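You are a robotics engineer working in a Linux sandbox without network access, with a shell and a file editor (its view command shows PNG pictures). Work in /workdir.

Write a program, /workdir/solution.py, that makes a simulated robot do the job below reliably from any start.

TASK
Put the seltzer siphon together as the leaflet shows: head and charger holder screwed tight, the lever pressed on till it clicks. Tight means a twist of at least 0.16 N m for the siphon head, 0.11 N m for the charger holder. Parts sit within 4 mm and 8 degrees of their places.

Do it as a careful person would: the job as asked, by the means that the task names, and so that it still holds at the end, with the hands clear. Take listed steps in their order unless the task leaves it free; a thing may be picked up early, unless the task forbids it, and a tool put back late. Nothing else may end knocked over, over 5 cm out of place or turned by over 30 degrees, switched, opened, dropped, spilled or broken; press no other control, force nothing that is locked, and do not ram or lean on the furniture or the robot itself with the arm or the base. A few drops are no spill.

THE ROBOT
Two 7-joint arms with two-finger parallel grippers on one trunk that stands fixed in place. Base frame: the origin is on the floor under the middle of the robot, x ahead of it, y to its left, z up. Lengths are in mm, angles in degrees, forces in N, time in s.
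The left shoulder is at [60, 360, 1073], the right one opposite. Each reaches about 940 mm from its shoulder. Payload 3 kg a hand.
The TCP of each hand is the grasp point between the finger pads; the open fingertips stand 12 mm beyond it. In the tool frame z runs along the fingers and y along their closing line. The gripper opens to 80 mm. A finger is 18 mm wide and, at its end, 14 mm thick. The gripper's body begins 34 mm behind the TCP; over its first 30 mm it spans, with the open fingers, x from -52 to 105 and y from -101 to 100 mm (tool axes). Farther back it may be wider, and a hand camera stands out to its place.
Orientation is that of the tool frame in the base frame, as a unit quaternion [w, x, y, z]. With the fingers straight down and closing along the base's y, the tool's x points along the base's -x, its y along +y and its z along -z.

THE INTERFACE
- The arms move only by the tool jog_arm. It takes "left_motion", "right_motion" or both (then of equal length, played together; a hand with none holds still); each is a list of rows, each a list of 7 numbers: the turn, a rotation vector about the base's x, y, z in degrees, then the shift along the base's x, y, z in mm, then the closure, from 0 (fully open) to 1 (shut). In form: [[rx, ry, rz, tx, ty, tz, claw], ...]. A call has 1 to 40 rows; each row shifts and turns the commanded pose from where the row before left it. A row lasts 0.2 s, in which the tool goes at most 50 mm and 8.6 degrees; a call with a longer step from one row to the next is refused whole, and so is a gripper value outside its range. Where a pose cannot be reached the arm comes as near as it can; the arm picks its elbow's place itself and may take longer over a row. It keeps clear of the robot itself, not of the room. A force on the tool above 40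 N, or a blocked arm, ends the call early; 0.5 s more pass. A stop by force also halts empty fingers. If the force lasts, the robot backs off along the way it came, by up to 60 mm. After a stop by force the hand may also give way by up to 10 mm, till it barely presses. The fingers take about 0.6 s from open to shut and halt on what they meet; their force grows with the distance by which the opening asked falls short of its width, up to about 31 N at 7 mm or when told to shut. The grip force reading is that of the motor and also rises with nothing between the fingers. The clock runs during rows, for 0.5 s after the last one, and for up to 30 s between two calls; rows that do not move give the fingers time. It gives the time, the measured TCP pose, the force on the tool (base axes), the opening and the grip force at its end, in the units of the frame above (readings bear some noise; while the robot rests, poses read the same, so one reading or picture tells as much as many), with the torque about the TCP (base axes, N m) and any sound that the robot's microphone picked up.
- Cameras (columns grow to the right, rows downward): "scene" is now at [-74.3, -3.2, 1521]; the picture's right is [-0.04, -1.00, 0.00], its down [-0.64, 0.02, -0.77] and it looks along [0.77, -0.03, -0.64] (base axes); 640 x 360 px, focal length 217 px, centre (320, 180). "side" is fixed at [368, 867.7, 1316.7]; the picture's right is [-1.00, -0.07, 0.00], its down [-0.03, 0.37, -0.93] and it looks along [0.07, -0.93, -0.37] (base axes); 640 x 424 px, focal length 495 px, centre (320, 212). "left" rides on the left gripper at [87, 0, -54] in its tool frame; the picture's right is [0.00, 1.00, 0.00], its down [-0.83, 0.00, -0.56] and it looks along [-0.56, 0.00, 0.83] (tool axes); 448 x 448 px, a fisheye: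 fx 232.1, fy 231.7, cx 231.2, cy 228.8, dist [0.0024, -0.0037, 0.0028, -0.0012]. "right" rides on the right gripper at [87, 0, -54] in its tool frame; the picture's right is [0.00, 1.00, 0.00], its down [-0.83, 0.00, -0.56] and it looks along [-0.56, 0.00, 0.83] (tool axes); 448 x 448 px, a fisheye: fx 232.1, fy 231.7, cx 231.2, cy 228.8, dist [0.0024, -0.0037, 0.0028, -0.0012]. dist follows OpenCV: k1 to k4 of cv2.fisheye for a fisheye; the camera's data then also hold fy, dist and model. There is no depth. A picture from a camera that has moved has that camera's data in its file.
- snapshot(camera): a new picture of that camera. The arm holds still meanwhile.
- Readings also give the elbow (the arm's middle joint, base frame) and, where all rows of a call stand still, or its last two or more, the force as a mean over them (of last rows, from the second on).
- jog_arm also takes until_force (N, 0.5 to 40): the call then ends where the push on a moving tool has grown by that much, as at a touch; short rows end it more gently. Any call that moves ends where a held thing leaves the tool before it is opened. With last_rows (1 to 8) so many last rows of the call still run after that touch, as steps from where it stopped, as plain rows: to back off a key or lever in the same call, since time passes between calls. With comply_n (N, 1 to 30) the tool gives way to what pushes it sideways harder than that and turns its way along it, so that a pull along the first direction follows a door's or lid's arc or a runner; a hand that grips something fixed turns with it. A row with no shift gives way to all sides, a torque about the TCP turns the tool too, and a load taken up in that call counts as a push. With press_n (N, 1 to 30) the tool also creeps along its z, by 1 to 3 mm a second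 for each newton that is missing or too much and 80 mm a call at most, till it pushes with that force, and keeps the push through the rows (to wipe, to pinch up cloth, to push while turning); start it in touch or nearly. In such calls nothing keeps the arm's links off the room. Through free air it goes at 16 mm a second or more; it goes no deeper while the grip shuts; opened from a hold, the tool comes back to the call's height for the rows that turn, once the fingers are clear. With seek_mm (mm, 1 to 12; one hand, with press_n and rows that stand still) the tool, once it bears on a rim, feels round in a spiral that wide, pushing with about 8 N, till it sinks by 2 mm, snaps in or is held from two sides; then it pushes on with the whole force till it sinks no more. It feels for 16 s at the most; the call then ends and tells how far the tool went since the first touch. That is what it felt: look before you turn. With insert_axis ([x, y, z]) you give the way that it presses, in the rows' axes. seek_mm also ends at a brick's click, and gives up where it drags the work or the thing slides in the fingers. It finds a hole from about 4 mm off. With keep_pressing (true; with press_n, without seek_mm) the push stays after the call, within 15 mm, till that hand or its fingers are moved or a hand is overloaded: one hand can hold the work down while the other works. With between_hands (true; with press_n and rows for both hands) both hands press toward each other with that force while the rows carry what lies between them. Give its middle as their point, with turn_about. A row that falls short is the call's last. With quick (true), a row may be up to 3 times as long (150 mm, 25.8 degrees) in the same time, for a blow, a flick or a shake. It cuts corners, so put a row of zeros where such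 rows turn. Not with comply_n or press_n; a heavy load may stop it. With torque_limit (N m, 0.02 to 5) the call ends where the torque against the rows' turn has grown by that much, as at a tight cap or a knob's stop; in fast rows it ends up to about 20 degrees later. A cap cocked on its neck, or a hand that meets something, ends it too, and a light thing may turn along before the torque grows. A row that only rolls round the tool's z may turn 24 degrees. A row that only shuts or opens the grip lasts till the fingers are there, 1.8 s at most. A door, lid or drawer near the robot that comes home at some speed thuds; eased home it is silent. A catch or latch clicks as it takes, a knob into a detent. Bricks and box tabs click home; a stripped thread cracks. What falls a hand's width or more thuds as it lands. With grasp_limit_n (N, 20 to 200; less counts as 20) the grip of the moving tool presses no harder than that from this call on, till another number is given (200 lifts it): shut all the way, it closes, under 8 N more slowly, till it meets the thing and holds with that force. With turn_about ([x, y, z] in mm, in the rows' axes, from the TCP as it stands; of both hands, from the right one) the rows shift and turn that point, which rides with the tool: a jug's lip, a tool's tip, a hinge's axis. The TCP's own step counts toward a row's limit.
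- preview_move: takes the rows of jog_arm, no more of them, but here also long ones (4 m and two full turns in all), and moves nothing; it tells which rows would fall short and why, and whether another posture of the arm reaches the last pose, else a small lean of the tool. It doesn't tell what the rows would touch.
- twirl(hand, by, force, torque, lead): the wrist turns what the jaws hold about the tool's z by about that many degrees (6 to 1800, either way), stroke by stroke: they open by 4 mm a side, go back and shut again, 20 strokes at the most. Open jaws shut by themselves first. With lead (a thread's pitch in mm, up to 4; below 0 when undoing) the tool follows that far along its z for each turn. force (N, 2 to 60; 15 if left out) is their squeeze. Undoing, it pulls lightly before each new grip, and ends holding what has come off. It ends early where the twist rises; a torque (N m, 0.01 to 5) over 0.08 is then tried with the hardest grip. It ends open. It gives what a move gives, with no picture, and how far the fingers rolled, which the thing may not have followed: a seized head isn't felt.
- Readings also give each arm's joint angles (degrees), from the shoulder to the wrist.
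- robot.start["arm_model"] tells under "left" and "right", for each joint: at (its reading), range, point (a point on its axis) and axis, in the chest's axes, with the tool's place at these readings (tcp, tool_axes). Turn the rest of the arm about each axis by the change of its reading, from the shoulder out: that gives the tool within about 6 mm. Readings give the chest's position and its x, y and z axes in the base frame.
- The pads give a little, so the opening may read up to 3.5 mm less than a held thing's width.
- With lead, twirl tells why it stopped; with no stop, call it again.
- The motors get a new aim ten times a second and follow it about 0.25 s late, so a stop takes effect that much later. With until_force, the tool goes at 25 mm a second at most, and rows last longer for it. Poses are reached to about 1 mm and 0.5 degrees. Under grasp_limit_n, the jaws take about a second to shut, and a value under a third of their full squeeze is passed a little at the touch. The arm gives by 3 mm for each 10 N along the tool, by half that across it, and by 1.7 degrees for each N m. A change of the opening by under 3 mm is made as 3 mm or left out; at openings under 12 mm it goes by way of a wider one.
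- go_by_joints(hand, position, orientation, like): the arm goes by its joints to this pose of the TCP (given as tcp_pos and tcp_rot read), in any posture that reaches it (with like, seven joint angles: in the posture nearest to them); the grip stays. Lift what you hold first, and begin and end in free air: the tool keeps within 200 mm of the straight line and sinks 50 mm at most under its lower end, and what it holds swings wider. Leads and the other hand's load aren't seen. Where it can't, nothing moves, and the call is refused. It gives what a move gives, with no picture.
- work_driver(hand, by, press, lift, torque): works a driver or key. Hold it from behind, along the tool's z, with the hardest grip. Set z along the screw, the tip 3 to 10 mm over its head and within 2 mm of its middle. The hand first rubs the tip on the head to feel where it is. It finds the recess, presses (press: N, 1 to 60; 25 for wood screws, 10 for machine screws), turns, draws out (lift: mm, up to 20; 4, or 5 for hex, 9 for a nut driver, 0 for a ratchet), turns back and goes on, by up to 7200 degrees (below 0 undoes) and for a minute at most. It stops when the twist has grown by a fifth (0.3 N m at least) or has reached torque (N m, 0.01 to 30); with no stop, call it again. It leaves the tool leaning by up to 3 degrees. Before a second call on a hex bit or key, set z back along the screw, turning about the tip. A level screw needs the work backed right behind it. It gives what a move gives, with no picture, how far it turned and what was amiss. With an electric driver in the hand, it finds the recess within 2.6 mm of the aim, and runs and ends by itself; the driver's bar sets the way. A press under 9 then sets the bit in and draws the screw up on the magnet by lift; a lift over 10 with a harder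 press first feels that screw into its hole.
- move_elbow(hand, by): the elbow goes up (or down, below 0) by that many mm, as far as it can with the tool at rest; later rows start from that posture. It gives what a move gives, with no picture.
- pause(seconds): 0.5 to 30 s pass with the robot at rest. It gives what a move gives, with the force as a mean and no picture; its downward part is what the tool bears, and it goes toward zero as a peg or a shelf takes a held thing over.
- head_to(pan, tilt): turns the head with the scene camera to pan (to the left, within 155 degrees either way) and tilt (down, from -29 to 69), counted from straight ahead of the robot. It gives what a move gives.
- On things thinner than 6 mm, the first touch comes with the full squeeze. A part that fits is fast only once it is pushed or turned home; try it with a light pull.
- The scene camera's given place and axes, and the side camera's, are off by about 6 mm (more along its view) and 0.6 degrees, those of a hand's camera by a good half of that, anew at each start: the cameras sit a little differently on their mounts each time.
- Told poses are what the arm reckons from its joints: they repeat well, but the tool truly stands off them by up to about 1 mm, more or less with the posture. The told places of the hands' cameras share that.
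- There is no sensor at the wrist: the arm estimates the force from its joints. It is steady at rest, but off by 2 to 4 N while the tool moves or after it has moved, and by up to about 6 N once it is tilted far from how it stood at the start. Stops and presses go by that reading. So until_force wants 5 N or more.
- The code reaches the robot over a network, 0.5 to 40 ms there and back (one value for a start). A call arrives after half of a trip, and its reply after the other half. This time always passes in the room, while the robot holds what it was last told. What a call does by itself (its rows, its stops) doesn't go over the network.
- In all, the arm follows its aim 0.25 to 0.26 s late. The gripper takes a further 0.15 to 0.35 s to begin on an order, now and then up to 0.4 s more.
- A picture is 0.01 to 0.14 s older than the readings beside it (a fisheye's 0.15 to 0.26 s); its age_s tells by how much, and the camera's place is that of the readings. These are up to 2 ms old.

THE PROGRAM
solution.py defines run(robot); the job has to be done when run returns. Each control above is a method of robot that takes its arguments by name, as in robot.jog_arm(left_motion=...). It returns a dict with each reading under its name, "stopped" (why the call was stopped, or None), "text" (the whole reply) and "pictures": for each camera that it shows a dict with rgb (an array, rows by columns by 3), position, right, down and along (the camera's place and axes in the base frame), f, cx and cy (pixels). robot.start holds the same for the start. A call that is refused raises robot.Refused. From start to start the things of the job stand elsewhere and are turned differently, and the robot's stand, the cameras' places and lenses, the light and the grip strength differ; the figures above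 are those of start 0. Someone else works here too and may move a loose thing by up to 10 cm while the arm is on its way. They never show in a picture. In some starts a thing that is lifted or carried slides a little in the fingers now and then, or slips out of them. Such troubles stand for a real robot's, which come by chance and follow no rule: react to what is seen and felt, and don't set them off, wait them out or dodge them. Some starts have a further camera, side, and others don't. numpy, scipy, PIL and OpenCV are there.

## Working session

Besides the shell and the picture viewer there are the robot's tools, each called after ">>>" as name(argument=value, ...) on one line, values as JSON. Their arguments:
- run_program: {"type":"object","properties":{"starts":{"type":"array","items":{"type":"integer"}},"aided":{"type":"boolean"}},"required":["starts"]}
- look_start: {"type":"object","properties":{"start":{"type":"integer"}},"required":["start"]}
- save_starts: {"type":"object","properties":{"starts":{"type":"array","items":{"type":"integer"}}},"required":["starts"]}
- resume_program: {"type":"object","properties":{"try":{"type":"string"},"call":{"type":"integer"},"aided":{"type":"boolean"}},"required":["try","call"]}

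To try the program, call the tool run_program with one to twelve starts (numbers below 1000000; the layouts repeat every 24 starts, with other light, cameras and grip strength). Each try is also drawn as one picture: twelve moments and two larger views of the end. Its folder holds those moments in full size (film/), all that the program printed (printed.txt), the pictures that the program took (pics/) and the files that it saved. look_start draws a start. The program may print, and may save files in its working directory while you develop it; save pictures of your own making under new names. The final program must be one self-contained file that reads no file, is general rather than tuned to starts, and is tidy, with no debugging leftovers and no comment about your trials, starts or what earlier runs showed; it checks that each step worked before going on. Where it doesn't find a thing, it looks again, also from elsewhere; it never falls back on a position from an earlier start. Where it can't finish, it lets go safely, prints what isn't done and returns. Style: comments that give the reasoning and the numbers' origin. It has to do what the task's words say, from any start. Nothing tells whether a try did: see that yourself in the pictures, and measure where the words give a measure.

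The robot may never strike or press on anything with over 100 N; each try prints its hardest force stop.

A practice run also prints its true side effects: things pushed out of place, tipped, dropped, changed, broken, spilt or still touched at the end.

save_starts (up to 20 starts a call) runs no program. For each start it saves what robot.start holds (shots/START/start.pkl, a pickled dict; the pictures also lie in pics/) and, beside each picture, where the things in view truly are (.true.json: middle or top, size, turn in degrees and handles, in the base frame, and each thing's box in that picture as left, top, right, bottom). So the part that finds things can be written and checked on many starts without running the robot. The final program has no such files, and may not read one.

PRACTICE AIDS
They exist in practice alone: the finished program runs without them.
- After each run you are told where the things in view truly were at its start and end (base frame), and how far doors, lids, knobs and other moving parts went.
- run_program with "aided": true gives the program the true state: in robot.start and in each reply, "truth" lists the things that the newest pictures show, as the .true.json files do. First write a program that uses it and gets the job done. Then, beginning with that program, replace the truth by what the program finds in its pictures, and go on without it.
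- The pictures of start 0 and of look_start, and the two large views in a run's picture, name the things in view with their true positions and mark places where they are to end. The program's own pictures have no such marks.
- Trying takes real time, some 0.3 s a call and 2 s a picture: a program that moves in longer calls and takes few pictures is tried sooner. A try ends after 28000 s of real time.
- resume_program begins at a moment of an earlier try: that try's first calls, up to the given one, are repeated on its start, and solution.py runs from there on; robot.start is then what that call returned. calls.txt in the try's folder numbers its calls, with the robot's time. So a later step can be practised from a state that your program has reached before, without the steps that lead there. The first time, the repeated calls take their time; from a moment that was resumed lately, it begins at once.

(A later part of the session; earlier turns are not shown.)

>>> run_program(starts=[2,3,4,6,9,10,11,12,16,17,18,20], aided=true)

```text
start 2: the program ran to its end; ended at 253 s after 116 calls; force stops 0; side effects: ss seal on the floor; picture: runs/033_start2/film.png
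truly, at the start (base frame, mm): siphon body middle [597.0, -19.0, 819.0], turned -67.0 degrees; neck sleeve middle [845.0, 64.0, 779.0], turned -102.0 degrees; red seal middle [726.0, 55.0, 752.0], turned -76.0 degrees; riser tube middle [835.0, 9.0, 825.0], turned -102.0 degrees; soda charger middle [676.0, -172.0, 762.0], turned -17.0 degrees; siphon head middle [724.0, -83.0, 762.0], turned -166.0 degrees; siphon lever middle [817.0, -146.0, 738.0], turned 74.0 degrees; charger holder middle [788.0, -219.0, 746.0], turned 162.0 degrees; gold-rimmed coupe middle [735.0, 305.0, 774.0], turned -90.0 degrees; drying peg middle [726.0, 55.0, 743.0], turned -76.0 degrees; gold-rimmed coupe middle [635.0, 400.0, 774.0], turned -90.0 degrees
truly, at the end (base frame, mm): siphon body middle [597.0, -19.0, 819.0], turned -67.0 degrees; neck sleeve middle [663.0, -10.0, 759.0], turned -94.0 degrees; red seal middle [246.0, 1277.0, 17.0], turned 90.0 degrees; riser tube middle [778.0, -49.0, 739.0], turned -170.0 degrees; soda charger middle [676.0, -172.0, 762.0], turned -17.0 degrees; siphon head middle [612.0, -165.0, 762.0], turned 144.0 degrees; siphon lever middle [817.0, -146.0, 738.0], turned 74.0 degrees; charger holder middle [856.0, -243.0, 746.0], turned -107.0 degrees; gold-rimmed coupe middle [635.0, 400.0, 774.0], turned -90.0 degrees; gold-rimmed coupe middle [635.0, 495.0, 774.0], turned -90.0 degrees; gold-rimmed coupe middle [735.0, 400.0, 774.0], turned -90.0 degrees; gold-rimmed coupe middle [735.0, 495.0, 774.0], turned -90.0 degrees; gold-rimmed coupe middle [735.0, 305.0, 774.0], turned -90.0 degrees

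start 3: the program ran to its end; ended at 268 s after 119 calls; force stops 0; side effects: none; picture: runs/033_start3/film.png
truly, at the start (base frame, mm): siphon body middle [609.0, 140.0, 819.0], turned 47.0 degrees; neck sleeve middle [815.0, 179.0, 779.0], turned -112.0 degrees; red seal middle [632.0, -2.0, 752.0], turned -83.0 degrees; riser tube middle [796.0, 127.0, 825.0], turned -112.0 degrees; soda charger middle [880.0, -133.0, 762.0], turned 17.0 degrees; siphon head middle [718.0, -53.0, 762.0], turned 93.0 degrees; siphon lever middle [752.0, -198.0, 738.0], turned 179.0 degrees; charger holder middle [747.0, -333.0, 746.0], turned -111.0 degrees; gold-rimmed coupe middle [635.0, 450.0, 774.0], turned -90.0 degrees; gold-rimmed coupe middle [735.0, 355.0, 774.0], turned -90.0 degrees; drying peg middle [632.0, -2.0, 743.0], turned -83.0 degrees; gold-rimmed coupe middle [735.0, 450.0, 774.0], turned -90.0 degrees; gold-rimmed coupe middle [635.0, 545.0, 774.0], turned -90.0 degrees
truly, at the end (base frame, mm): siphon body middle [609.0, 140.0, 819.0], turned 47.0 degrees; neck sleeve middle [618.0, 204.0, 759.0], turned 172.0 degrees; red seal middle [631.0, -2.0, 752.0], turned -84.0 degrees; riser tube middle [760.0, -7.0, 739.0], turned 100.0 degrees; soda charger middle [918.0, -206.0, 739.0], turned -12.0 degrees; siphon head middle [812.0, -178.0, 757.0], turned -169.0 degrees; siphon lever middle [621.0, 54.0, 738.0], turned 92.0 degrees; charger holder middle [726.0, -264.0, 746.0], turned 178.0 degrees; gold-rimmed coupe middle [635.0, 450.0, 774.0], turned -90.0 degrees; gold-rimmed coupe middle [635.0, 545.0, 774.0], turned -90.0 degrees; gold-rimmed coupe middle [735.0, 355.0, 774.0], turned -90.0 degrees; gold-rimmed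 coupe middle [735.0, 450.0, 774.0], turned -90.0 degrees; gold-rimmed coupe middle [735.0, 545.0, 774.0], turned -90.0 degrees; dark shelf ring middle [660.0, -600.0, 747.0], turned -90.0 degrees; shelf rest middle [660.0, -600.0, 736.0], turned -90.0 degrees

start 4: the program ran to its end; ended at 256 s after 124 calls; force stops 0; side effects: none; picture: runs/033_start4/film.png
truly, at the start (base frame, mm): siphon body middle [752.0, -95.0, 819.0], turned 120.0 degrees; neck sleeve middle [854.0, 127.0, 779.0], turned -106.0 degrees; red seal middle [646.0, 36.0, 752.0], turned -121.0 degrees; riser tube middle [839.0, 74.0, 825.0], turned -106.0 degrees; soda charger middle [580.0, -49.0, 762.0], turned 50.0 degrees; siphon head middle [779.0, -313.0, 762.0], turned -134.0 degrees; siphon lever middle [600.0, -270.0, 738.0], turned 10.0 degrees; charger holder middle [601.0, -121.0, 746.0], turned -49.0 degrees; drying peg middle [646.0, 36.0, 743.0], turned -121.0 degrees; gold-rimmed coupe middle [735.0, 305.0, 774.0], turned -90.0 degrees; drying block middle [839.0, 74.0, 750.0], turned -106.0 degrees; gold-rimmed coupe middle [635.0, 400.0, 774.0], turned -90.0 degrees; gold-rimmed coupe middle [735.0, 400.0, 774.0], turned -90.0 degrees; gold-rimmed coupe middle [835.0, 400.0, 774.0], turned -90.0 degrees
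truly, at the end (base frame, mm): siphon body middle [752.0, -95.0, 819.0], turned 120.0 degrees; neck sleeve middle [747.0, 114.0, 759.0], turned -76.0 degrees; red seal middle [715.0, -48.0, 732.0], turned -101.0 degrees; riser tube middle [623.0, 270.0, 739.0], turned -161.0 degrees; soda charger middle [627.0, -63.0, 739.0], turned 73.0 degrees; siphon head middle [642.0, -206.0, 762.0], turned 129.0 degrees; siphon lever middle [594.0, -255.0, 738.0], turned 36.0 degrees; charger holder middle [601.0, -121.0, 746.0], turned -49.0 degrees; gold-rimmed coupe middle [635.0, 400.0, 774.0], turned -90.0 degrees; gold-rimmed coupe middle [635.0, 495.0, 774.0], turned -90.0 degrees; gold-rimmed coupe middle [735.0, 400.0, 774.0], turned -90.0 degrees; gold-rimmed coupe middle [735.0, 305.0, 774.0], turned -90.0 degrees; gold-rimmed coupe middle [735.0, 495.0, 774.0], turned -90.0 degrees
truly, parts that move: light switch rocker turns from -7 (shut) to 7 (open) degrees: 7 at the start, 7 to 7 on the way, 7 at the end

start 6: the program ran to its end; ended at 262 s after 124 calls; force stops 0; side effects: none; picture: runs/033_start6/film.png
truly, at the start (base frame, mm): siphon body middle [805.0, -63.0, 819.0], turned -105.0 degrees; neck sleeve middle [813.0, 152.0, 779.0], turned -94.0 degrees; red seal middle [736.0, 56.0, 752.0], turned -104.0 degrees; riser tube middle [810.0, 97.0, 825.0], turned -94.0 degrees; soda charger middle [671.0, -74.0, 762.0], turned 125.0 degrees; siphon head middle [776.0, -308.0, 762.0], turned 43.0 degrees; siphon lever middle [655.0, 5.0, 738.0], turned 177.0 degrees; charger holder middle [696.0, -142.0, 746.0], turned -9.0 degrees; gold-rimmed coupe middle [735.0, 355.0, 774.0], turned -90.0 degrees; gold-rimmed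 coupe middle [635.0, 450.0, 774.0], turned -90.0 degrees; gold-rimmed coupe middle [735.0, 450.0, 774.0], turned -90.0 degrees
truly, at the end (base frame, mm): siphon body middle [805.0, -63.0, 819.0], turned -105.0 degrees; neck sleeve middle [740.0, -55.0, 745.0], turned -42.0 degrees; red seal middle [724.0, 60.0, 751.0], turned -131.0 degrees; riser tube middle [804.0, -57.0, 835.0], turned 145.0 degrees; soda charger middle [695.0, -42.0, 739.0], turned 143.0 degrees; siphon head middle [778.0, -127.0, 753.0], turned 54.0 degrees; siphon lever middle [746.0, 27.0, 741.0], turned -21.0 degrees; charger holder middle [690.0, -139.0, 746.0], turned 84.0 degrees; gold-rimmed coupe middle [635.0, 450.0, 774.0], turned -90.0 degrees; gold-rimmed coupe middle [635.0, 545.0, 774.0], turned -90.0 degrees; gold-rimmed coupe middle [735.0, 355.0, 774.0], turned -90.0 degrees; gold-rimmed coupe middle [735.0, 450.0, 774.0], turned -90.0 degrees; gold-rimmed coupe middle [735.0, 545.0, 774.0], turned -90.0 degrees; dark shelf ring middle [660.0, -600.0, 747.0], turned -90.0 degrees; shelf rest middle [660.0, -600.0, 736.0], turned -90.0 degrees

start 9: the program ran to its end; ended at 237 s after 117 calls; force stops 0; side effects: none; picture: runs/033_start9/film.png
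truly, at the start (base frame, mm): siphon body middle [613.0, 20.0, 819.0], turned 87.0 degrees; neck sleeve middle [884.0, 193.0, 779.0], turned -100.0 degrees; red seal middle [685.0, 71.0, 752.0], turned -87.0 degrees; riser tube middle [875.0, 139.0, 825.0], turned -100.0 degrees; soda charger middle [735.0, -68.0, 762.0], turned -179.0 degrees; siphon head middle [765.0, -149.0, 762.0], turned 96.0 degrees; siphon lever middle [681.0, -40.0, 738.0], turned 75.0 degrees; charger holder middle [646.0, -170.0, 746.0], turned -37.0 degrees; drying peg middle [685.0, 71.0, 743.0], turned -87.0 degrees; gold-rimmed coupe middle [735.0, 355.0, 774.0], turned -90.0 degrees; gold-rimmed coupe middle [635.0, 450.0, 774.0], turned -90.0 degrees; gold-rimmed coupe middle [735.0, 450.0, 774.0], turned -90.0 degrees
truly, at the end (base frame, mm): siphon body middle [613.0, 20.0, 819.0], turned 87.0 degrees; neck sleeve middle [820.0, 146.0, 744.0], turned -61.0 degrees; red seal middle [684.0, 71.0, 752.0], turned -87.0 degrees; riser tube middle [745.0, 1.0, 739.0], turned 11.0 degrees; soda charger middle [721.0, -75.0, 739.0], turned -43.0 degrees; siphon head middle [786.0, -121.0, 762.0], turned 101.0 degrees; siphon lever middle [677.0, -38.0, 738.0], turned 80.0 degrees; charger holder middle [766.0, -192.0, 746.0], turned 78.0 degrees; gold-rimmed coupe middle [635.0, 450.0, 774.0], turned -90.0 degrees; gold-rimmed coupe middle [635.0, 545.0, 774.0], turned -90.0 degrees; gold-rimmed coupe middle [735.0, 355.0, 774.0], turned -90.0 degrees; gold-rimmed coupe middle [735.0, 450.0, 774.0], turned -90.0 degrees; gold-rimmed coupe middle [735.0, 545.0, 774.0], turned -90.0 degrees; dark shelf ring middle [660.0, -600.0, 747.0], turned -90.0 degrees; shelf rest middle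 [660.0, -600.0, 736.0], turned -90.0 degrees
truly, parts that move: light switch rocker turns from -7 (shut) to 7 (open) degrees: 7 at the start, 7 to 7 on the way, 7 at the end

start 10: the program ran to its end; ended at 241 s after 117 calls; force stops 0; side effects: ss riser on the floor; ss head on the floor; picture: runs/033_start10/film.png
truly, at the start (base frame, mm): siphon body middle [792.0, -172.0, 819.0], turned -55.0 degrees; neck sleeve middle [897.0, 142.0, 779.0], turned -87.0 degrees; red seal middle [670.0, 16.0, 752.0], turned -50.0 degrees; riser tube middle [899.0, 87.0, 825.0], turned -87.0 degrees; soda charger middle [806.0, -94.0, 762.0], turned -158.0 degrees; siphon head middle [760.0, -408.0, 762.0], turned 163.0 degrees; siphon lever middle [747.0, -70.0, 738.0], turned -109.0 degrees; charger holder middle [655.0, -269.0, 746.0], turned -66.0 degrees; gold-rimmed coupe middle [785.0, 305.0, 774.0], turned -90.0 degrees; drying peg middle [670.0, 16.0, 743.0], turned -50.0 degrees; gold-rimmed coupe middle [685.0, 400.0, 774.0], turned -90.0 degrees
truly, at the end (base frame, mm): siphon body middle [792.0, -172.0, 819.0], turned -55.0 degrees; neck sleeve middle [737.0, 201.0, 745.0], turned 113.0 degrees; red seal middle [706.0, -46.0, 732.0], turned -79.0 degrees; riser tube middle [96.0, -464.0, 9.0], turned -7.0 degrees; soda charger middle [743.0, -150.0, 739.0], turned -76.0 degrees; siphon head middle [546.0, -1419.0, 38.0], turned 121.0 degrees; siphon lever middle [740.0, -59.0, 738.0], turned -127.0 degrees; charger holder middle [682.0, -270.0, 746.0], turned 33.0 degrees; gold-rimmed coupe middle [685.0, 400.0, 774.0], turned -90.0 degrees; gold-rimmed coupe middle [685.0, 495.0, 774.0], turned -90.0 degrees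; gold-rimmed coupe middle [785.0, 400.0, 774.0], turned -90.0 degrees; gold-rimmed coupe middle [785.0, 305.0, 774.0], turned -90.0 degrees; gold-rimmed coupe middle [785.0, 495.0, 774.0], turned -90.0 degrees

start 11: the program ran to its end; ended at 245 s after 119 calls; force stops 0; side effects: none; picture: runs/033_start11/film.png
truly, at the start (base frame, mm): siphon body middle [773.0, -188.0, 819.0], turned -16.0 degrees; neck sleeve middle [771.0, 63.0, 779.0], turned -87.0 degrees; red seal middle [631.0, -161.0, 752.0], turned -117.0 degrees; riser tube middle [774.0, 8.0, 825.0], turned -87.0 degrees; soda charger middle [830.0, -270.0, 762.0], turned -20.0 degrees; siphon head middle [708.0, -463.0, 762.0], turned -144.0 degrees; siphon lever middle [630.0, -330.0, 738.0], turned -164.0 degrees; charger holder middle [725.0, -305.0, 746.0], turned 148.0 degrees; drying peg middle [631.0, -161.0, 743.0], turned -117.0 degrees; drying block middle [774.0, 8.0, 750.0], turned -87.0 degrees; gold-rimmed coupe middle [735.0, 255.0, 774.0], turned -90.0 degrees
truly, at the end (base frame, mm): siphon body middle [773.0, -188.0, 819.0], turned -16.0 degrees; neck sleeve middle [700.0, -45.0, 745.0], turned -122.0 degrees; red seal middle [631.0, -161.0, 752.0], turned -109.0 degrees; riser tube middle [768.0, 7.0, 779.0], turned 178.0 degrees; soda charger middle [880.0, -283.0, 739.0], turned -105.0 degrees; siphon head middle [729.0, -592.0, 757.0], turned 104.0 degrees; siphon lever middle [776.0, -254.0, 738.0], turned 107.0 degrees; charger holder middle [728.0, -306.0, 746.0], turned -122.0 degrees; gold-rimmed coupe middle [635.0, 445.0, 774.0], turned -90.0 degrees; gold-rimmed coupe middle [635.0, 350.0, 774.0], turned -90.0 degrees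; gold-rimmed coupe middle [735.0, 445.0, 774.0], turned -90.0 degrees; gold-rimmed coupe middle [735.0, 350.0, 774.0], turned -90.0 degrees; gold-rimmed coupe middle [735.0, 255.0, 774.0], turned -90.0 degrees; drying peg middle [631.0, -161.0, 743.0], turned -117.0 degrees

start 12: the program ran to its end; ended at 261 s after 120 calls; force stops 0; side effects: ss riser on the floor; picture: runs/033_start12/film.png
truly, at the start (base frame, mm): siphon body middle [633.0, -67.0, 819.0], turned 149.0 degrees; neck sleeve middle [844.0, 221.0, 779.0], turned -69.0 degrees; red seal middle [765.0, 150.0, 752.0], turned -111.0 degrees; riser tube middle [864.0, 170.0, 825.0], turned -69.0 degrees; soda charger middle [612.0, 60.0, 762.0], turned 4.0 degrees; siphon head middle [747.0, -119.0, 762.0], turned -6.0 degrees; siphon lever middle [649.0, -197.0, 738.0], turned -134.0 degrees; charger holder middle [794.0, -255.0, 746.0], turned 88.0 degrees; drying peg middle [765.0, 150.0, 743.0], turned -111.0 degrees; gold-rimmed coupe middle [735.0, 455.0, 774.0], turned -90.0 degrees; dark shelf ring middle [660.0, -500.0, 747.0], turned -90.0 degrees
truly, at the end (base frame, mm):

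start 16: the program ran to its end; ended at 201 s after 99 calls; force stops 0; side effects: none; picture: runs/033_start16/film.png
truly, at the start (base frame, mm): siphon body middle [781.0, -70.0, 819.0], turned 165.0 degrees; neck sleeve middle [796.0, 212.0, 779.0], turned -79.0 degrees; red seal middle [678.0, 146.0, 752.0], turned -96.0 degrees; riser tube middle [807.0, 158.0, 825.0], turned -79.0 degrees; soda charger middle [581.0, 73.0, 762.0], turned -16.0 degrees; siphon head middle [660.0, -35.0, 762.0], turned 110.0 degrees; siphon lever middle [648.0, -269.0, 738.0], turned -58.0 degrees; charger holder middle [875.0, -104.0, 746.0], turned -174.0 degrees; drying peg middle [678.0, 146.0, 743.0], turned -96.0 degrees; gold-rimmed coupe middle [735.0, 405.0, 774.0], turned -90.0 degrees
truly, at the end (base frame, mm): siphon body middle [781.0, -70.0, 819.0], turned 165.0 degrees; neck sleeve middle [656.0, 37.0, 745.0], turned 92.0 degrees; red seal middle [709.0, 109.0, 732.0], turned -174.0 degrees; riser tube middle [652.0, 400.0, 739.0], turned -93.0 degrees; soda charger middle [142.0, 116.0, 55.0], turned 9.0 degrees; siphon head middle [606.0, -61.0, 762.0], turned 112.0 degrees; siphon lever middle [636.0, -242.0, 738.0], turned -51.0 degrees; charger holder middle [875.0, -104.0, 746.0], turned -174.0 degrees; gold-rimmed coupe middle [635.0, 500.0, 774.0], turned -90.0 degrees; gold-rimmed coupe middle [735.0, 405.0, 774.0], turned -90.0 degrees; gold-rimmed coupe middle [635.0, 595.0, 774.0], turned -90.0 degrees; gold-rimmed coupe middle [735.0, 500.0, 774.0], turned -90.0 degrees; dark shelf ring middle [660.0, -550.0, 747.0], turned -90.0 degrees; shelf rest middle [660.0, -550.0, 736.0], turned -90.0 degrees; gold-rimmed coupe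 middle [735.0, 595.0, 774.0], turned -90.0 degrees
truly, parts that move: light switch rocker turns from -7 (shut) to 7 (open) degrees: 7 at the start, 7 to 7 on the way, 7 at the end

start 17: the program ran to its end; ended at 225 s after 108 calls; force stops 0; side effects: ss lever on the floor; picture: runs/033_start17/film.png
truly, at the start (base frame, mm): siphon body middle [721.0, -7.0, 819.0], turned -86.0 degrees; neck sleeve middle [825.0, -32.0, 779.0], turned -87.0 degrees; red seal middle [672.0, -161.0, 752.0], turned -73.0 degrees; riser tube middle [828.0, -87.0, 825.0], turned -87.0 degrees; soda charger middle [806.0, 62.0, 762.0], turned 103.0 degrees; siphon head middle [800.0, -602.0, 762.0], turned -127.0 degrees; siphon lever middle [766.0, -170.0, 738.0], turned -83.0 degrees; charger holder middle [752.0, -266.0, 746.0], turned -102.0 degrees; gold-rimmed coupe middle [735.0, 155.0, 774.0], turned -90.0 degrees; gold-rimmed coupe middle [635.0, 250.0, 774.0], turned -90.0 degrees; gold-rimmed coupe middle [735.0, 250.0, 774.0], turned -90.0 degrees; gold-rimmed coupe middle [635.0, 345.0, 774.0], turned -90.0 degrees; gold-rimmed coupe middle [735.0, 345.0, 774.0], turned -90.0 degrees; gold-rimmed coupe middle [835.0, 250.0, 774.0], turned -90.0 degrees; gold-rimmed coupe middle [835.0, 345.0, 774.0], turned -90.0 degrees; drying peg middle [672.0, -161.0, 743.0], turned -73.0 degrees
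truly, at the end (base frame, mm): siphon body middle [721.0, -7.0, 819.0], turned -86.0 degrees; neck sleeve middle [825.0, -32.0, 779.0], turned -87.0 degrees; red seal middle [670.0, -169.0, 752.0], turned -56.0 degrees; riser tube middle [788.0, -293.0, 739.0], turned -126.0 degrees; soda charger middle [845.0, 65.0, 739.0], turned -145.0 degrees; siphon head middle [795.0, -581.0, 762.0], turned -121.0 degrees; siphon lever middle [267.0, 129.0, 8.0], turned 140.0 degrees; charger holder middle [715.0, -261.0, 746.0], turned 171.0 degrees; gold-rimmed coupe middle [635.0, 345.0, 774.0], turned -90.0 degrees; gold-rimmed coupe middle [635.0, 250.0, 774.0], turned -90.0 degrees; gold-rimmed coupe middle [735.0, 345.0, 774.0], turned -90.0 degrees; gold-rimmed coupe middle [735.0, 250.0, 774.0], turned -90.0 degrees

start 18: the program ran to its end; ended at 270 s after 121 calls; force stops 0; side effects: ss head on the floor; picture: runs/033_start18/film.png
truly, at the start (base frame, mm): siphon body middle [658.0, 66.0, 819.0], turned 74.0 degrees; neck sleeve middle [812.0, 189.0, 779.0], turned -80.0 degrees; red seal middle [739.0, 145.0, 752.0], turned -104.0 degrees; riser tube middle [822.0, 135.0, 825.0], turned -80.0 degrees; soda charger middle [775.0, 16.0, 762.0], turned -93.0 degrees; siphon head middle [697.0, -265.0, 762.0], turned 176.0 degrees; siphon lever middle [730.0, -132.0, 738.0], turned -171.0 degrees; charger holder middle [809.0, -61.0, 746.0], turned 70.0 degrees
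truly, at the end (base frame, mm): siphon body middle [658.0, 66.0, 819.0], turned 74.0 degrees; neck sleeve middle [811.0, 336.0, 745.0], turned 73.0 degrees; red seal middle [683.0, 110.0, 732.0], turned -56.0 degrees; riser tube middle [588.0, 367.0, 734.0], turned 100.0 degrees; soda charger middle [775.0, 16.0, 762.0], turned -93.0 degrees; siphon head middle [-305.0, -389.0, 29.0], turned -122.0 degrees; siphon lever middle [771.0, -165.0, 738.0], turned 171.0 degrees; charger holder middle [672.0, -51.0, 746.0], turned 16.0 degrees; gold-rimmed coupe middle [635.0, 550.0, 774.0], turned -90.0 degrees; dark shelf ring middle [660.0, -500.0, 747.0], turned -90.0 degrees; gold-rimmed coupe middle [735.0, 455.0, 774.0], turned -90.0 degrees; shelf rest middle [660.0, -500.0, 736.0], turned -90.0 degrees; gold-rimmed coupe middle [735.0, 550.0, 774.0], turned -90.0 degrees; gold-rimmed coupe middle [635.0, 645.0, 774.0], turned -90.0 degrees

start 20: the program ran to its end; ended at 276 s after 129 calls; force stops 0; side effects: ss sleeve on the floor; ss riser on the floor; picture: runs/033_start20/film.png
truly, at the start (base frame, mm): siphon body middle [655.0, 142.0, 819.0], turned 11.0 degrees; neck sleeve middle [811.0, 208.0, 779.0], turned -89.0 degrees; red seal middle [652.0, -35.0, 752.0], turned -119.0 degrees; riser tube middle [812.0, 153.0, 825.0], turned -89.0 degrees; soda charger middle [737.0, -158.0, 762.0], turned -101.0 degrees; siphon head middle [808.0, -130.0, 762.0], turned 91.0 degrees; siphon lever middle [746.0, -367.0, 738.0], turned -90.0 degrees; charger holder middle [840.0, -378.0, 746.0], turned -142.0 degrees; gold-rimmed coupe middle [735.0, 355.0, 774.0], turned -90.0 degrees; gold-rimmed coupe middle [635.0, 450.0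, 774.0], turned -90.0 degrees; drying block middle [812.0, 153.0, 750.0], turned -89.0 degrees; drying peg middle [652.0, -35.0, 743.0], turned -119.0 degrees; gold-rimmed coupe middle [735.0, 450.0, 774.0], turned -90.0 degrees
truly, at the end (base frame, mm):
```

```bash
cd /workdir; ls; wc -l src/*.py; ls dev; cat src/a_base.py
```

```text
__pycache__
dev
pics
runs
shots
solution.py
src
start0
   88 src/a_base.py
  170 src/b_shapes.py
  282 src/c_vision.py
  155 src/d_find.py
  322 src/e_arm.py
  188 src/f_bench.py
  654 src/g_job.py
 1859 total
build.py
drop1.py
e1.py
e10.py
e11.py
e12.py
e13.py
e14.py
e15.py
e16.py
e17.py
e18.py
e2.py
e3.py
e4.py
e5.py
e6.py
e7.py
e8.py
e9.py
ed.py
geo.py
k.py
k2.py
k3.py
kin.py
layouts.png
lib0.py
mont.py
par.sh
plot_layouts.py
replay.py
resume.py
src_026
src_029
state.py
sum.py
t1.py
t10.py
t11.py
t12.py
t13.py
t14.py
t15.py
t16.py
t17.py
t18.py
t2.py
t20.py
t21.py
t3.py
t4.py
t5.py
t6.py
t7.py
t8.py
t9.py
t_null.py
truth.py
v.png
v2.png
vt.py
wrap.py
"""Puts the seltzer siphon together: sleeve, seal, riser tube, head, lever, charger, holder.

Every part has a small solid model. The hand cameras find the parts by colour, and the
outlines of the models are then fitted to the edges in the pictures. Grasps and ways are
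chosen by playing them through on a model of the arms. One hand brings a part while the
other watches from the side; for screwing, the other hand holds the bottle.
Lengths are in mm and angles in degrees; a pose is a 4 x 4 matrix.
"""
import contextlib
import itertools
import math
import operator
from typing import NamedTuple

import cv2
import numpy as np
from scipy import ndimage
from scipy.spatial import KDTree
from scipy.spatial.distance import cdist
from scipy.spatial.transform import Rotation

HANDS = ("left", "right")
OTHER = {"left": "right", "right": "left"}
SIDE = {"left": 1, "right": -1}
SHOULDERS = {hand: np.array([60.0, 360.0 * SIDE[hand], 1073.0]) for hand in HANDS}
TABLE = 730.0  # height of the bench top
UP = np.array([0.0, 0.0, 1.0])


class Trouble(Exception):
    """A step did not work out; it may after a new look."""


# ---------------------------------------------------------------------------- poses

def shift(x=0.0, y=0.0, z=0.0):
    pose = np.eye(4)
    pose[:3, 3] = x, y, z
    return pose


def turn(x=0.0, y=0.0, z=0.0):
    """The pose that turns by this rotation vector."""
    pose = np.eye(4)
    pose[:3, :3] = cv2.Rodrigues(np.radians([x, y, z]))[0]
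    return pose


def inverse(pose):
    return np.linalg.inv(pose)


def carried(pose, points):
    """Points (or one point) of the pose's own frame, in the outer frame."""
    return np.asarray(points, float) @ pose[:3, :3].T + pose[:3, 3]


def wrapped(angle):
    return (angle + 180) % 360 - 180


def heading(vector):
    return math.degrees(math.atan2(vector[1], vector[0]))


def lean(pose):
    """How far the pose's z axis is off the vertical."""
    return math.degrees(math.acos(np.clip(pose[2, 2], -1, 1)))


def length(vectors):
    return np.linalg.norm(vectors, axis=-1)


def unit(vectors):
    return vectors / (length(vectors)[..., None] + 1e-12)


def turn_between(first, second):
    """The rotation vector, in base axes, that leads from one pose to another."""
    change = second[..., :3, :3] @ np.swapaxes(first[..., :3, :3], -1, -2)
    return Rotation.from_matrix(change).as_rotvec(degrees=True)


def tool_pose(point, yaw=0.0, tilt=0.0):
    """Fingers down, then swung by tilt toward the heading yaw. The camera trails behind."""
    return shift(*point) @ turn(z=yaw) @ turn(y=180 - tilt)
```

```bash
cd /workdir; cat src/g_job.py | head -420
```

```text
# ---------------------------------------------------------------------------- handling the parts

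class Grip(NamedTuple):
    """A way to take a part. Point and lines are in the part's own frame."""
    point: tuple  # what comes between the pads
    depth: float  # how far that is beyond the TCP; the pads end at 12
    width: float  # what the opening then reads
    lines: tuple  # the directions in which the jaws may close
    tilts: tuple  # how far the hand may lean, about that direction
    spare: float = 22.0  # how much wider the jaws open

    @property
    def opening(self):
        return min(self.width + self.spare, 80)


def level(*yaws):
    return tuple(tuple(turn(z=yaw)[:3, 0]) for yaw in yaws)


AROUND = level(*range(0, 360, 15))
STEEP, LEANING = (0, 12, -12), (0, 12, -12, 24, -24, 35, -35)
SLANTED = LEANING + (45, -45, 55, -55)
# From the side, with 10 mm between camera and bench and between gripper and spout.
HOLD = Grip((0, 0, 99), 6, 61.4, AROUND, (75,))
# The first grip puts a part on. Further ones serve to bring it within better reach.
GRIPS = {
    "bottle": [HOLD, Grip((0, 0, 168), 2, 34.7, AROUND, LEANING)],
    "sleeve": [Grip((0, 0, 40), 4, 25.3, AROUND, SLANTED, spare=26)],  # under the flange
    "seal": [Grip((0, 0, 2.5), 8, 31.9, AROUND, STEEP)],
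    "tube": [Grip((0, 0, 142.5), 5, 7.5, AROUND, SLANTED, spare=38)],  # under the flange
    "head": [Grip((0, 0, 32), 3, 45.9, level(43, 137, 223, 317), LEANING)],  # past spout and socket
    "lever": [Grip((0, 0, 9), 6, 18.3, level(90, 270), LEANING),
              Grip((-21.5, 0, 6), 8, 61.5, level(0, 180), LEANING, spare=12)],
    "charger": [Grip((0, 0, 50), 3, 17.4, AROUND, LEANING)],
    "holder": [Grip((0, 0, 37), 3.5, 31.3, AROUND, SLANTED),
               Grip((0, 0, 30), 7, 31.3, AROUND, LEANING, spare=10),
               Grip((0, 0, 28.5), 6, 57, ((0, 0, 1), (0, 0, -1)), LEANING, spare=12)],
}
# For screwing the hand is upright, and on the holder the fingers go round above the lever.
SCREW_GRIPS = {"head": GRIPS["head"][0]._replace(tilts=(0,)),
               "holder": GRIPS["holder"][0]._replace(tilts=(0,), point=(0, 0, 47))}


class Seat(NamedTuple):
    """Where and how a part goes on. Heights are counted from its place in the finished siphon."""
    base: str
    point: tuple  # that place, in the frame of the base
    stops: tuple  # the heights at which it is lined up, each 5 mm before a rim has to pass another
    push: float  # the force (N) with which it is set down
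    let_go: float  # it has to get this low before the fingers open
    rest: float = 0.0  # where it then sits: on the start of its thread, if it has one


SEATS = {
    "sleeve": Seat("bottle", (0, 0, 123), (60,), 7, 20),  # the fingertips meet the neck first
    "seal": Seat("bottle", (0, 0, 182), (7,), 7, 5),
    "tube": Seat("seal", (0, 0, -155), (165,), 30, 4),
    "head": Seat("bottle", (0, 0, 166), (44, 29), 7, 9, 6.4),
    "lever": Seat("head", (0, 0, 54), (15,), 32, 4),
    "charger": Seat("head", (0, SOCKET, 22), (33,), 7, 10),
    "holder": Seat("head", (0, SOCKET, 37), (55, 18), 7, 8, 4.3),
}


class Plan(NamedTuple):
    cost: float = np.inf
    hand: str = None
    grip: Grip = None
    grasp: np.ndarray = None  # the tool's pose in the part's frame
    place: np.ndarray = None


COST = operator.attrgetter("cost")


def slant(tools):
    """The cost of leaning: a hand that points straight down is the most exact."""
    tilt = np.degrees(np.arccos(np.clip(-tools[..., 2, 2], -1, 1)))
    return (tilt / 30) ** 2 + (np.maximum(tilt - 60, 0) / 5) ** 2


def stretch(points):
    """The cost of working over these points. Straight down, a hand gets 770 mm from its shoulder."""
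    far = np.max([length((points - SHOULDERS[hand])[:, :2]) for hand in HANDS], 0)
    return (np.maximum(far - 690, 0) / 30) ** 2


def grasps(grip, pose):
    """The tool poses that take a part, which has this pose, with this grip."""
    tools = []
    for line, tilt in itertools.product(np.array(grip.lines) @ pose[:3, :3].T, grip.tilts):
        if abs(line[2]) < 0.15:
            tool = tool_pose(carried(pose, grip.point), heading(line) - 90, tilt)
            tool = tool @ shift(z=-grip.depth)
            tips = carried(tool, [(9, 0, 12), (-9, 0, 12)])[:, 2].min()
            tools.append(shift(z=max(TABLE + 2 - tips, 0)) @ tool)
    return np.reshape(tools, (-1, 4, 4))


def approach(grip, tools):
    """From where the hand comes to a grasp: from above the low things, or from the side."""
    if grip is HOLD:
        return -60 * unit(tools[..., :3, 2] * (1, 1, 0))
    return np.maximum(TABLE + 90 - tools[..., 2, 3:], 45) * UP


def all_round(pose, step=20):
    """The pose, turned to all sides about the vertical through its origin."""
    there = shift(*pose[:3, 3])
    return np.array([there @ turn(z=yaw) @ inverse(there) @ pose for yaw in range(0, 360, step)])


class Handling(Bench):
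    """Takes parts up and sets them down."""

    def __init__(self, robot):
        super().__init__(robot)
        # For each hand: the move that gets it clear of what it is at, and how it grips.
        self.retreats, self.grips = dict.fromkeys(HANDS), dict.fromkeys(HANDS)

    def group(self, name):
        return self.siphon if name == "bottle" else [self.things[name]]

    def supports(self, body):
        return [other for other in self.standing(body) if other.covers(body.middle)]

    @contextlib.contextmanager
    def without(self, bodies):
        """For planning with things that will be elsewhere by then."""
        known = self.things
        self.things = {name: body for name, body in known.items() if body not in bodies}
        yield
        self.things = known

    def picks(self, group, grips):
        """The ways to take the group by its first body, the best one first."""
        pose, picks = group[0].pose, []
        for hand, grip in itertools.product(HANDS, grips):
            tools = grasps(grip, pose)
            costs = slant(tools) + self.rate(hand, tools, grip.opening,
                                             group + self.supports(group[0]), approach(grip, tools))
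            picks += [Plan(cost, hand, grip, inverse(pose) @ tool)
                      for cost, tool in zip(costs, tools) if cost < np.inf]
        return sorted(picks, key=COST)

    def plan(self, name, pose, grips, places, lift, aim=(), extra=0.0):
        """The best way to take a part from the pose to one of the places, coming from above."""
        group, best, tried = self.group(name), Plan(), set()
        there = [Body(body.shape, pose @ inverse(group[0].pose) @ body.pose) for body in group]
        with self.without(group):
            for pick in self.picks(there, grips):
                # Where any turn of the place will do, grasps that differ by a turn end alike.
                kind = (pick.hand, pick.grip, *pick.grasp[2 if len(places) > 1 else 0, :3].round(2))
                if pick.cost < best.cost and kind not in tried and not self.held(pick.hand):
                    tried.add(kind)
                    best = min(best, self.placing(pick, places, lift, aim, extra), key=COST)
        return best

    def placing(self, pick, places, lift, aim=(), extra=0.0):
        """The plan, carried on to the best of the places."""
        tools = places @ pick.grasp
        # With its camera toward its own shoulder the wrist has the most room to turn.
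        outward = unit((tools[:, :3, 3] - SHOULDERS[pick.hand]) * (1, 1, 0))
        costs = (extra + slant(tools) + (1 + (tools[:, :3, 0] * outward).sum(1)) / 2
                 + self.rate(pick.hand, tools, pick.grip.opening, aim, lift * UP))
        return pick._replace(cost=pick.cost + costs.min(), place=places[costs.argmin()])

    def close_on(self, name, hand, grip, grasp):
        """Brings the hand to the grasp and shuts it."""
        body = self.things[name]
        aim = [body, *self.supports(body), *(self.siphon if name in self.built else ())]
        self.closure[hand] = 1 - grip.opening / 80
        back = shift(*approach(grip, body.pose @ grasp))
        self.travel(hand, back @ body.pose @ grasp, aim, rest=2)
        self.confirm(name, hand)
        self.retreats[hand] = back
        self.slide(hand, back @ body.pose @ grasp)
        if self.slide(hand, body.pose @ grasp, 5, until_force=10, rest=1):
            raise Trouble(f"the hand met something on its way to the {name}")
        if name not in self.built:
            self.confirm(name, hand)  # a loose part may be moved up to the last moment
        self.slide(hand, body.pose @ grasp)
        if self.short_of(hand, body.pose @ grasp) > 3:
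            raise Trouble(f"the {hand} hand can't get to the {name}")
        self.grip(hand, 0)
        if abs(self.opening(hand) - grip.width) > 2.8:
            raise Trouble(f"the fingers didn't close on the {name} as they should")

    def take(self, name, plan):
        self.close_on(name, plan.hand, plan.grip, plan.grasp)
        change = inverse(self.things[name].pose @ plan.grasp)
        for body in self.group(name):
            body.pose, body.hand = change @ body.pose, plan.hand
        self.grips[plan.hand] = plan.grip

    def has_hold(self, hand):
        return bool(self.held(hand)) and self.opening(hand) > 3

    def check_hold(self, hand):
        if not self.has_hold(hand):
            raise Trouble("the part has slipped out of the fingers")

    def lift(self, name, plan):
        """Takes the part and lifts it clear of what it stood in or on."""
        body = self.things[name]
        top = cloud(self.supports(body))[:, 2].max(initial=TABLE) if name != "bottle" else TABLE
        height = top - cloud([body])[:, 2].min() + 15
        self.take(name, plan)
        if self.rise(plan.hand, height, 10):
            raise Trouble(f"the {name} didn't come up")
        self.retreats[plan.hand] = None
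        self.check_hold(plan.hand)

    def let_go(self, hand):
        """Opens the hand and draws it back. What it had stays where it is."""
        for body in self.held(hand):
            body.pose, body.hand = self.pose(hand) @ body.pose, None
        if self.closure[hand] == 1:
            self.grip(hand, self.opening(hand) + 20)
        self.draw_back(hand)

    def draw_back(self, hand):
        back, self.retreats[hand] = self.retreats[hand], None
        if back is not None and self.slide(hand, back @ self.pose(hand), 12, rest=1):
            raise Trouble(f"the {hand} hand is caught")

    def sink(self, hand, by, force):
        """Straight down, ever more slowly, till the force is met. Tells whether it was."""
        shares = 1 - np.linspace(1, 0, min(math.ceil(by / 1.5), 40) + 1)[1:] ** 1.5
        return self.jog(hand, [shift(z=-by * share) @ self.pose(hand) for share in shares],
                        until_force=force)

    def set_down(self, name, plan):
        """Sets what the hand has down on the bench."""
        hand, body = plan.hand, self.things[name]
        goal = plan.place @ inverse(body.pose)
        self.travel(hand, shift(z=15) @ goal)
        self.check_hold(hand)
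        self.retreats[hand] = shift(*approach(plan.grip, goal))
        if not self.sink(hand, 25, 7):
            raise Trouble(f"the {name} found nothing to stand on")
        self.let_go(hand)
        self.rest_on_bench(name)

    def rest_on_bench(self, name):
        """Takes a thing that was let go to have settled into the nearest of its ways to rest."""
        pose = self.things[name].pose
        rest = max(RESTS[name], key=lambda each: each[2, :3] @ pose[2, :3])
        rest = turn(z=turn_between(rest, pose)[2]) @ rest
        change = shift(*(pose - rest)[:2, 3]) @ rest @ inverse(pose)
        for body in self.group(name):
            body.pose = change @ body.pose

    def spots(self, name, room):
        """Points of the bench, first the part's own, and their costs.

        The best ones have this much room around them and lie near to both arms.
        """
        points = np.mgrid[self.edge + 60:800:20, -300:301:20, TABLE:TABLE + 1].reshape(3, -1).T
        points = np.vstack([(*self.things[name].pose[:2, 3], TABLE), points])
        costs = stretch(points) + ramp(points[:, 0] - self.edge, 120, 60)
        for body in self.standing(*self.group(name)):
            apart = cdist(points[:, :2], cloud([body])[:300, :2]).min(1)
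            costs += (np.maximum(room - apart, 0) / 35) ** 2
            costs[1:][apart[1:] < 50] = np.inf
        apart = cdist(points[:, :2], self.strangers[:, :2]).min(1, initial=np.inf)
        return points, costs + (np.maximum(80 - apart, 0) / 15) ** 2

    def lay_bys(self, name):
        """Places where a thing may be laid down: those at the best spot, then at two others."""
        points, costs = (each[1:] for each in self.spots(name, 170))
        for _ in range(3):
            point = points[costs.argmin()]
            costs[length(points - point) < 120] = np.inf
            yield np.concatenate([all_round(shift(*point[:2]), 45)
                                  @ shift(*-carried(rest, SHAPES[name].middle)[:2]) @ rest
                                  for rest in RESTS[name]])

    def detour(self, name, seats, lift):
        """A plan to lay a part where, and turned so that, it can well be taken to be put on."""
        best = Plan()
        for places in self.lay_bys(name):
            onward = [self.plan(name, place, GRIPS[name][:1], seats, lift, self.siphon).cost
                      for place in places]
            best = min(best, self.plan(name, self.things[name].pose, GRIPS[name], places, 15,
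                                       extra=np.minimum(onward, 40)), key=COST)
            if best.cost < 20:
                break
        return best

    def holding(self, name):
        """The start of a plan for a thing that a hand has already."""
        body = self.things[name]
        return Plan(0, body.hand, self.grips[body.hand], inverse(body.pose))

    def put_aside(self, name):
        plan = min((self.placing(self.holding(name), places, 15) for places in self.lay_bys(name)),
                   key=COST)
        if plan.cost == np.inf:
            raise Trouble(f"there is no room to lay the {name} down")
        self.set_down(name, plan)


# ---------------------------------------------------------------------------- the job

THREAD = 720.0  # both threads take two turns
TIGHT = 0.26  # N m: the larger of the twists asked for, and 0.1 for the reading's error
# Where a part is tried when it lands on a rim. The fits leave about 1 mm of play.
PECKS = [(0, 0), *1.6 * np.array(level(0, 120, 240, 60, 180, 300))[:, :2]]


def stroke_poses(name, hand, pose):
    """The tool's poses along the clockwise stroke that suits the wrist's span best."""
    tools = grasps(SCREW_GRIPS[name], pose)
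    middle = heading(pose[:3, 3] - SHOULDERS[hand]) - 45 * SIDE[hand]
    first = tools[abs(spots_of(tools, hand)[:, 3] - middle - 95).argmin()]
    return np.array([first @ turn(z=by) for by in np.linspace(0, 190, 7)])


class Job(Handling):
    def __init__(self, robot):
        super().__init__(robot)
        self.turned = {"head": 0.0, "holder": 0.0}
        self.stand = None  # where the bottle was last known to have room

    def hold_for(self, name, place):
        """The best way to hold the bottle at this place while the other hand screws the part."""
        seat, best = place @ inverse(self.things["bottle"].pose) @ self.seat(name), Plan()
        with self.without(self.siphon):
            holds = self.picks([Body(SHAPES["bottle"], place)], [HOLD])
        for hold in holds:
            if hold.cost < best.cost:
                arm, tool = self.arms[hold.hand], place @ hold.grasp
                holding = arm.balls(arm.reach(tool[None])[0][0], tool, HOLD.width)
                arm = self.arms[OTHER[hold.hand]]
                tools = stroke_poses(name, arm.hand, seat)
                tools = np.concatenate([tools, shift(z=45) @ tools])
                joints, cost = arm.reach(tools)
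                cost += jostling(arm.balls(joints, tools, SCREW_GRIPS[name].opening), holding)
                best = min(best, hold._replace(cost=hold.cost + cost.max()), key=COST)
        return best

    def blocking(self, name, points):
        """What it costs to take a part while the siphon stands at each of the points."""
        radius = 60 if SEATS[name].base == "head" else 31  # with the spout, or the bottle alone
        least = np.full(len(points), 30.0)
        with self.without(self.siphon):
            picks = self.picks([self.things[name]], GRIPS[name])
        for hand, grip in {(pick.hand, pick.grip) for pick in picks}:
            own = [pick for pick in picks if (pick.hand, pick.grip) == (hand, grip)]
            tools = self.things[name].pose @ np.array([pick.grasp for pick in own])
            arm = self.arms[hand]
            for pick, balls in zip(own, arm.balls(arm.reach(tools)[0], tools, grip.opening)):
                balls = balls[balls[:, 2] - balls[:, 3] < TABLE + 260]
                room = (cdist(points[:, :2], balls[:, :2]) - balls[:, 3]).min(1) - radius
                least = np.minimum(least, pick.cost + crowding(room) + 2 * (grip != GRIPS[name][0]))
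        return least

    def make_room(self, name, staying=0.0):
        """Moves the bottle, if need be, to where both hands can work on it and round it."""
        bottle = self.things[name]
        points, costs = self.spots(name, 100)
        costs += sum(self.blocking(part, points) for part in SEATS
                     if self.things.get(part) in self.standing(*self.siphon))
        costs[0] += staying
        costs[1:] += 3 + length(points[1:] - points[0]) / 200
        chosen = np.argsort(costs)[:12]
        places = np.array([shift(*points[n] - points[0]) @ bottle.pose for n in chosen])
        screwed = "holder" if "holder" in self.built else "head"
        costs = costs[chosen] + [self.hold_for(screwed, place).cost / 2 for place in places]
        if chosen[costs.argmin()] != 0:
            grips = GRIPS[name][:2 if len(self.built) == 1 else 1]  # the neck is free only at first
            turns = 1 if screwed == "holder" else 8  # the holder stands off the bottle's axis
            places = np.concatenate([all_round(place, 360 // turns) for place in places])
            plan = self.plan(name, bottle.pose, grips, places, 15, extra=np.repeat(costs, turns))
            if plan.cost == np.inf:
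                raise Trouble("the bottle can't be brought to a free place")
            self.lift(name, plan)
            self.set_down(name, plan)
            self.confirm(name, plan.hand)
            self.park(plan.hand)
        self.stand = bottle.middle

    def seat(self, name, pose=None):
        """The part's place on the siphon. All but the lever keep the turn that they come with."""
        place = self.things[SEATS[name].base].pose @ shift(*SEATS[name].point)
        if name == "lever" or pose is None:
            return place
        return shift(*place[:3, 3]) @ turn(z=heading(pose[:3, 0]))

    def fetch(self, name):
        """Gets the part into a hand and over its seat. Returns that hand."""
        body, lift = self.things[name], SEATS[name].stops[0] + 20
        seats = all_round(self.seat(name), 360 if name == "lever" else 20)
        if body.hand:
            plan = self.placing(self.holding(name), seats, lift, self.siphon)
        else:
            plan = self.plan(name, body.pose, GRIPS[name][:1], seats, lift, self.siphon)
            detour = self.detour(name, seats, lift) if plan.cost > 12 else plan
            if detour.cost + 3 < plan.cost:
                self.lift(name, detour)
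                self.set_down(name, detour)
                self.park(detour.hand)
                plan = self.plan(name, body.pose, GRIPS[name][:1], seats, lift, self.siphon)
        if plan.cost == np.inf:
            raise Trouble(f"no hand can put the {name} on")
        if not body.hand:
            self.lift(name, plan)
        self.travel(plan.hand, shift(z=lift) @ plan.place @ plan.grasp)
        self.check_hold(plan.hand)
        return plan.hand

    def height(self, name):
        """How far the part is above its seat."""
        body = self.things[name]
        pose = self.pose(body.hand) @ body.pose if body.hand else body.pose
        return pose[2, 3] - self.seat(name)[2, 3]
```

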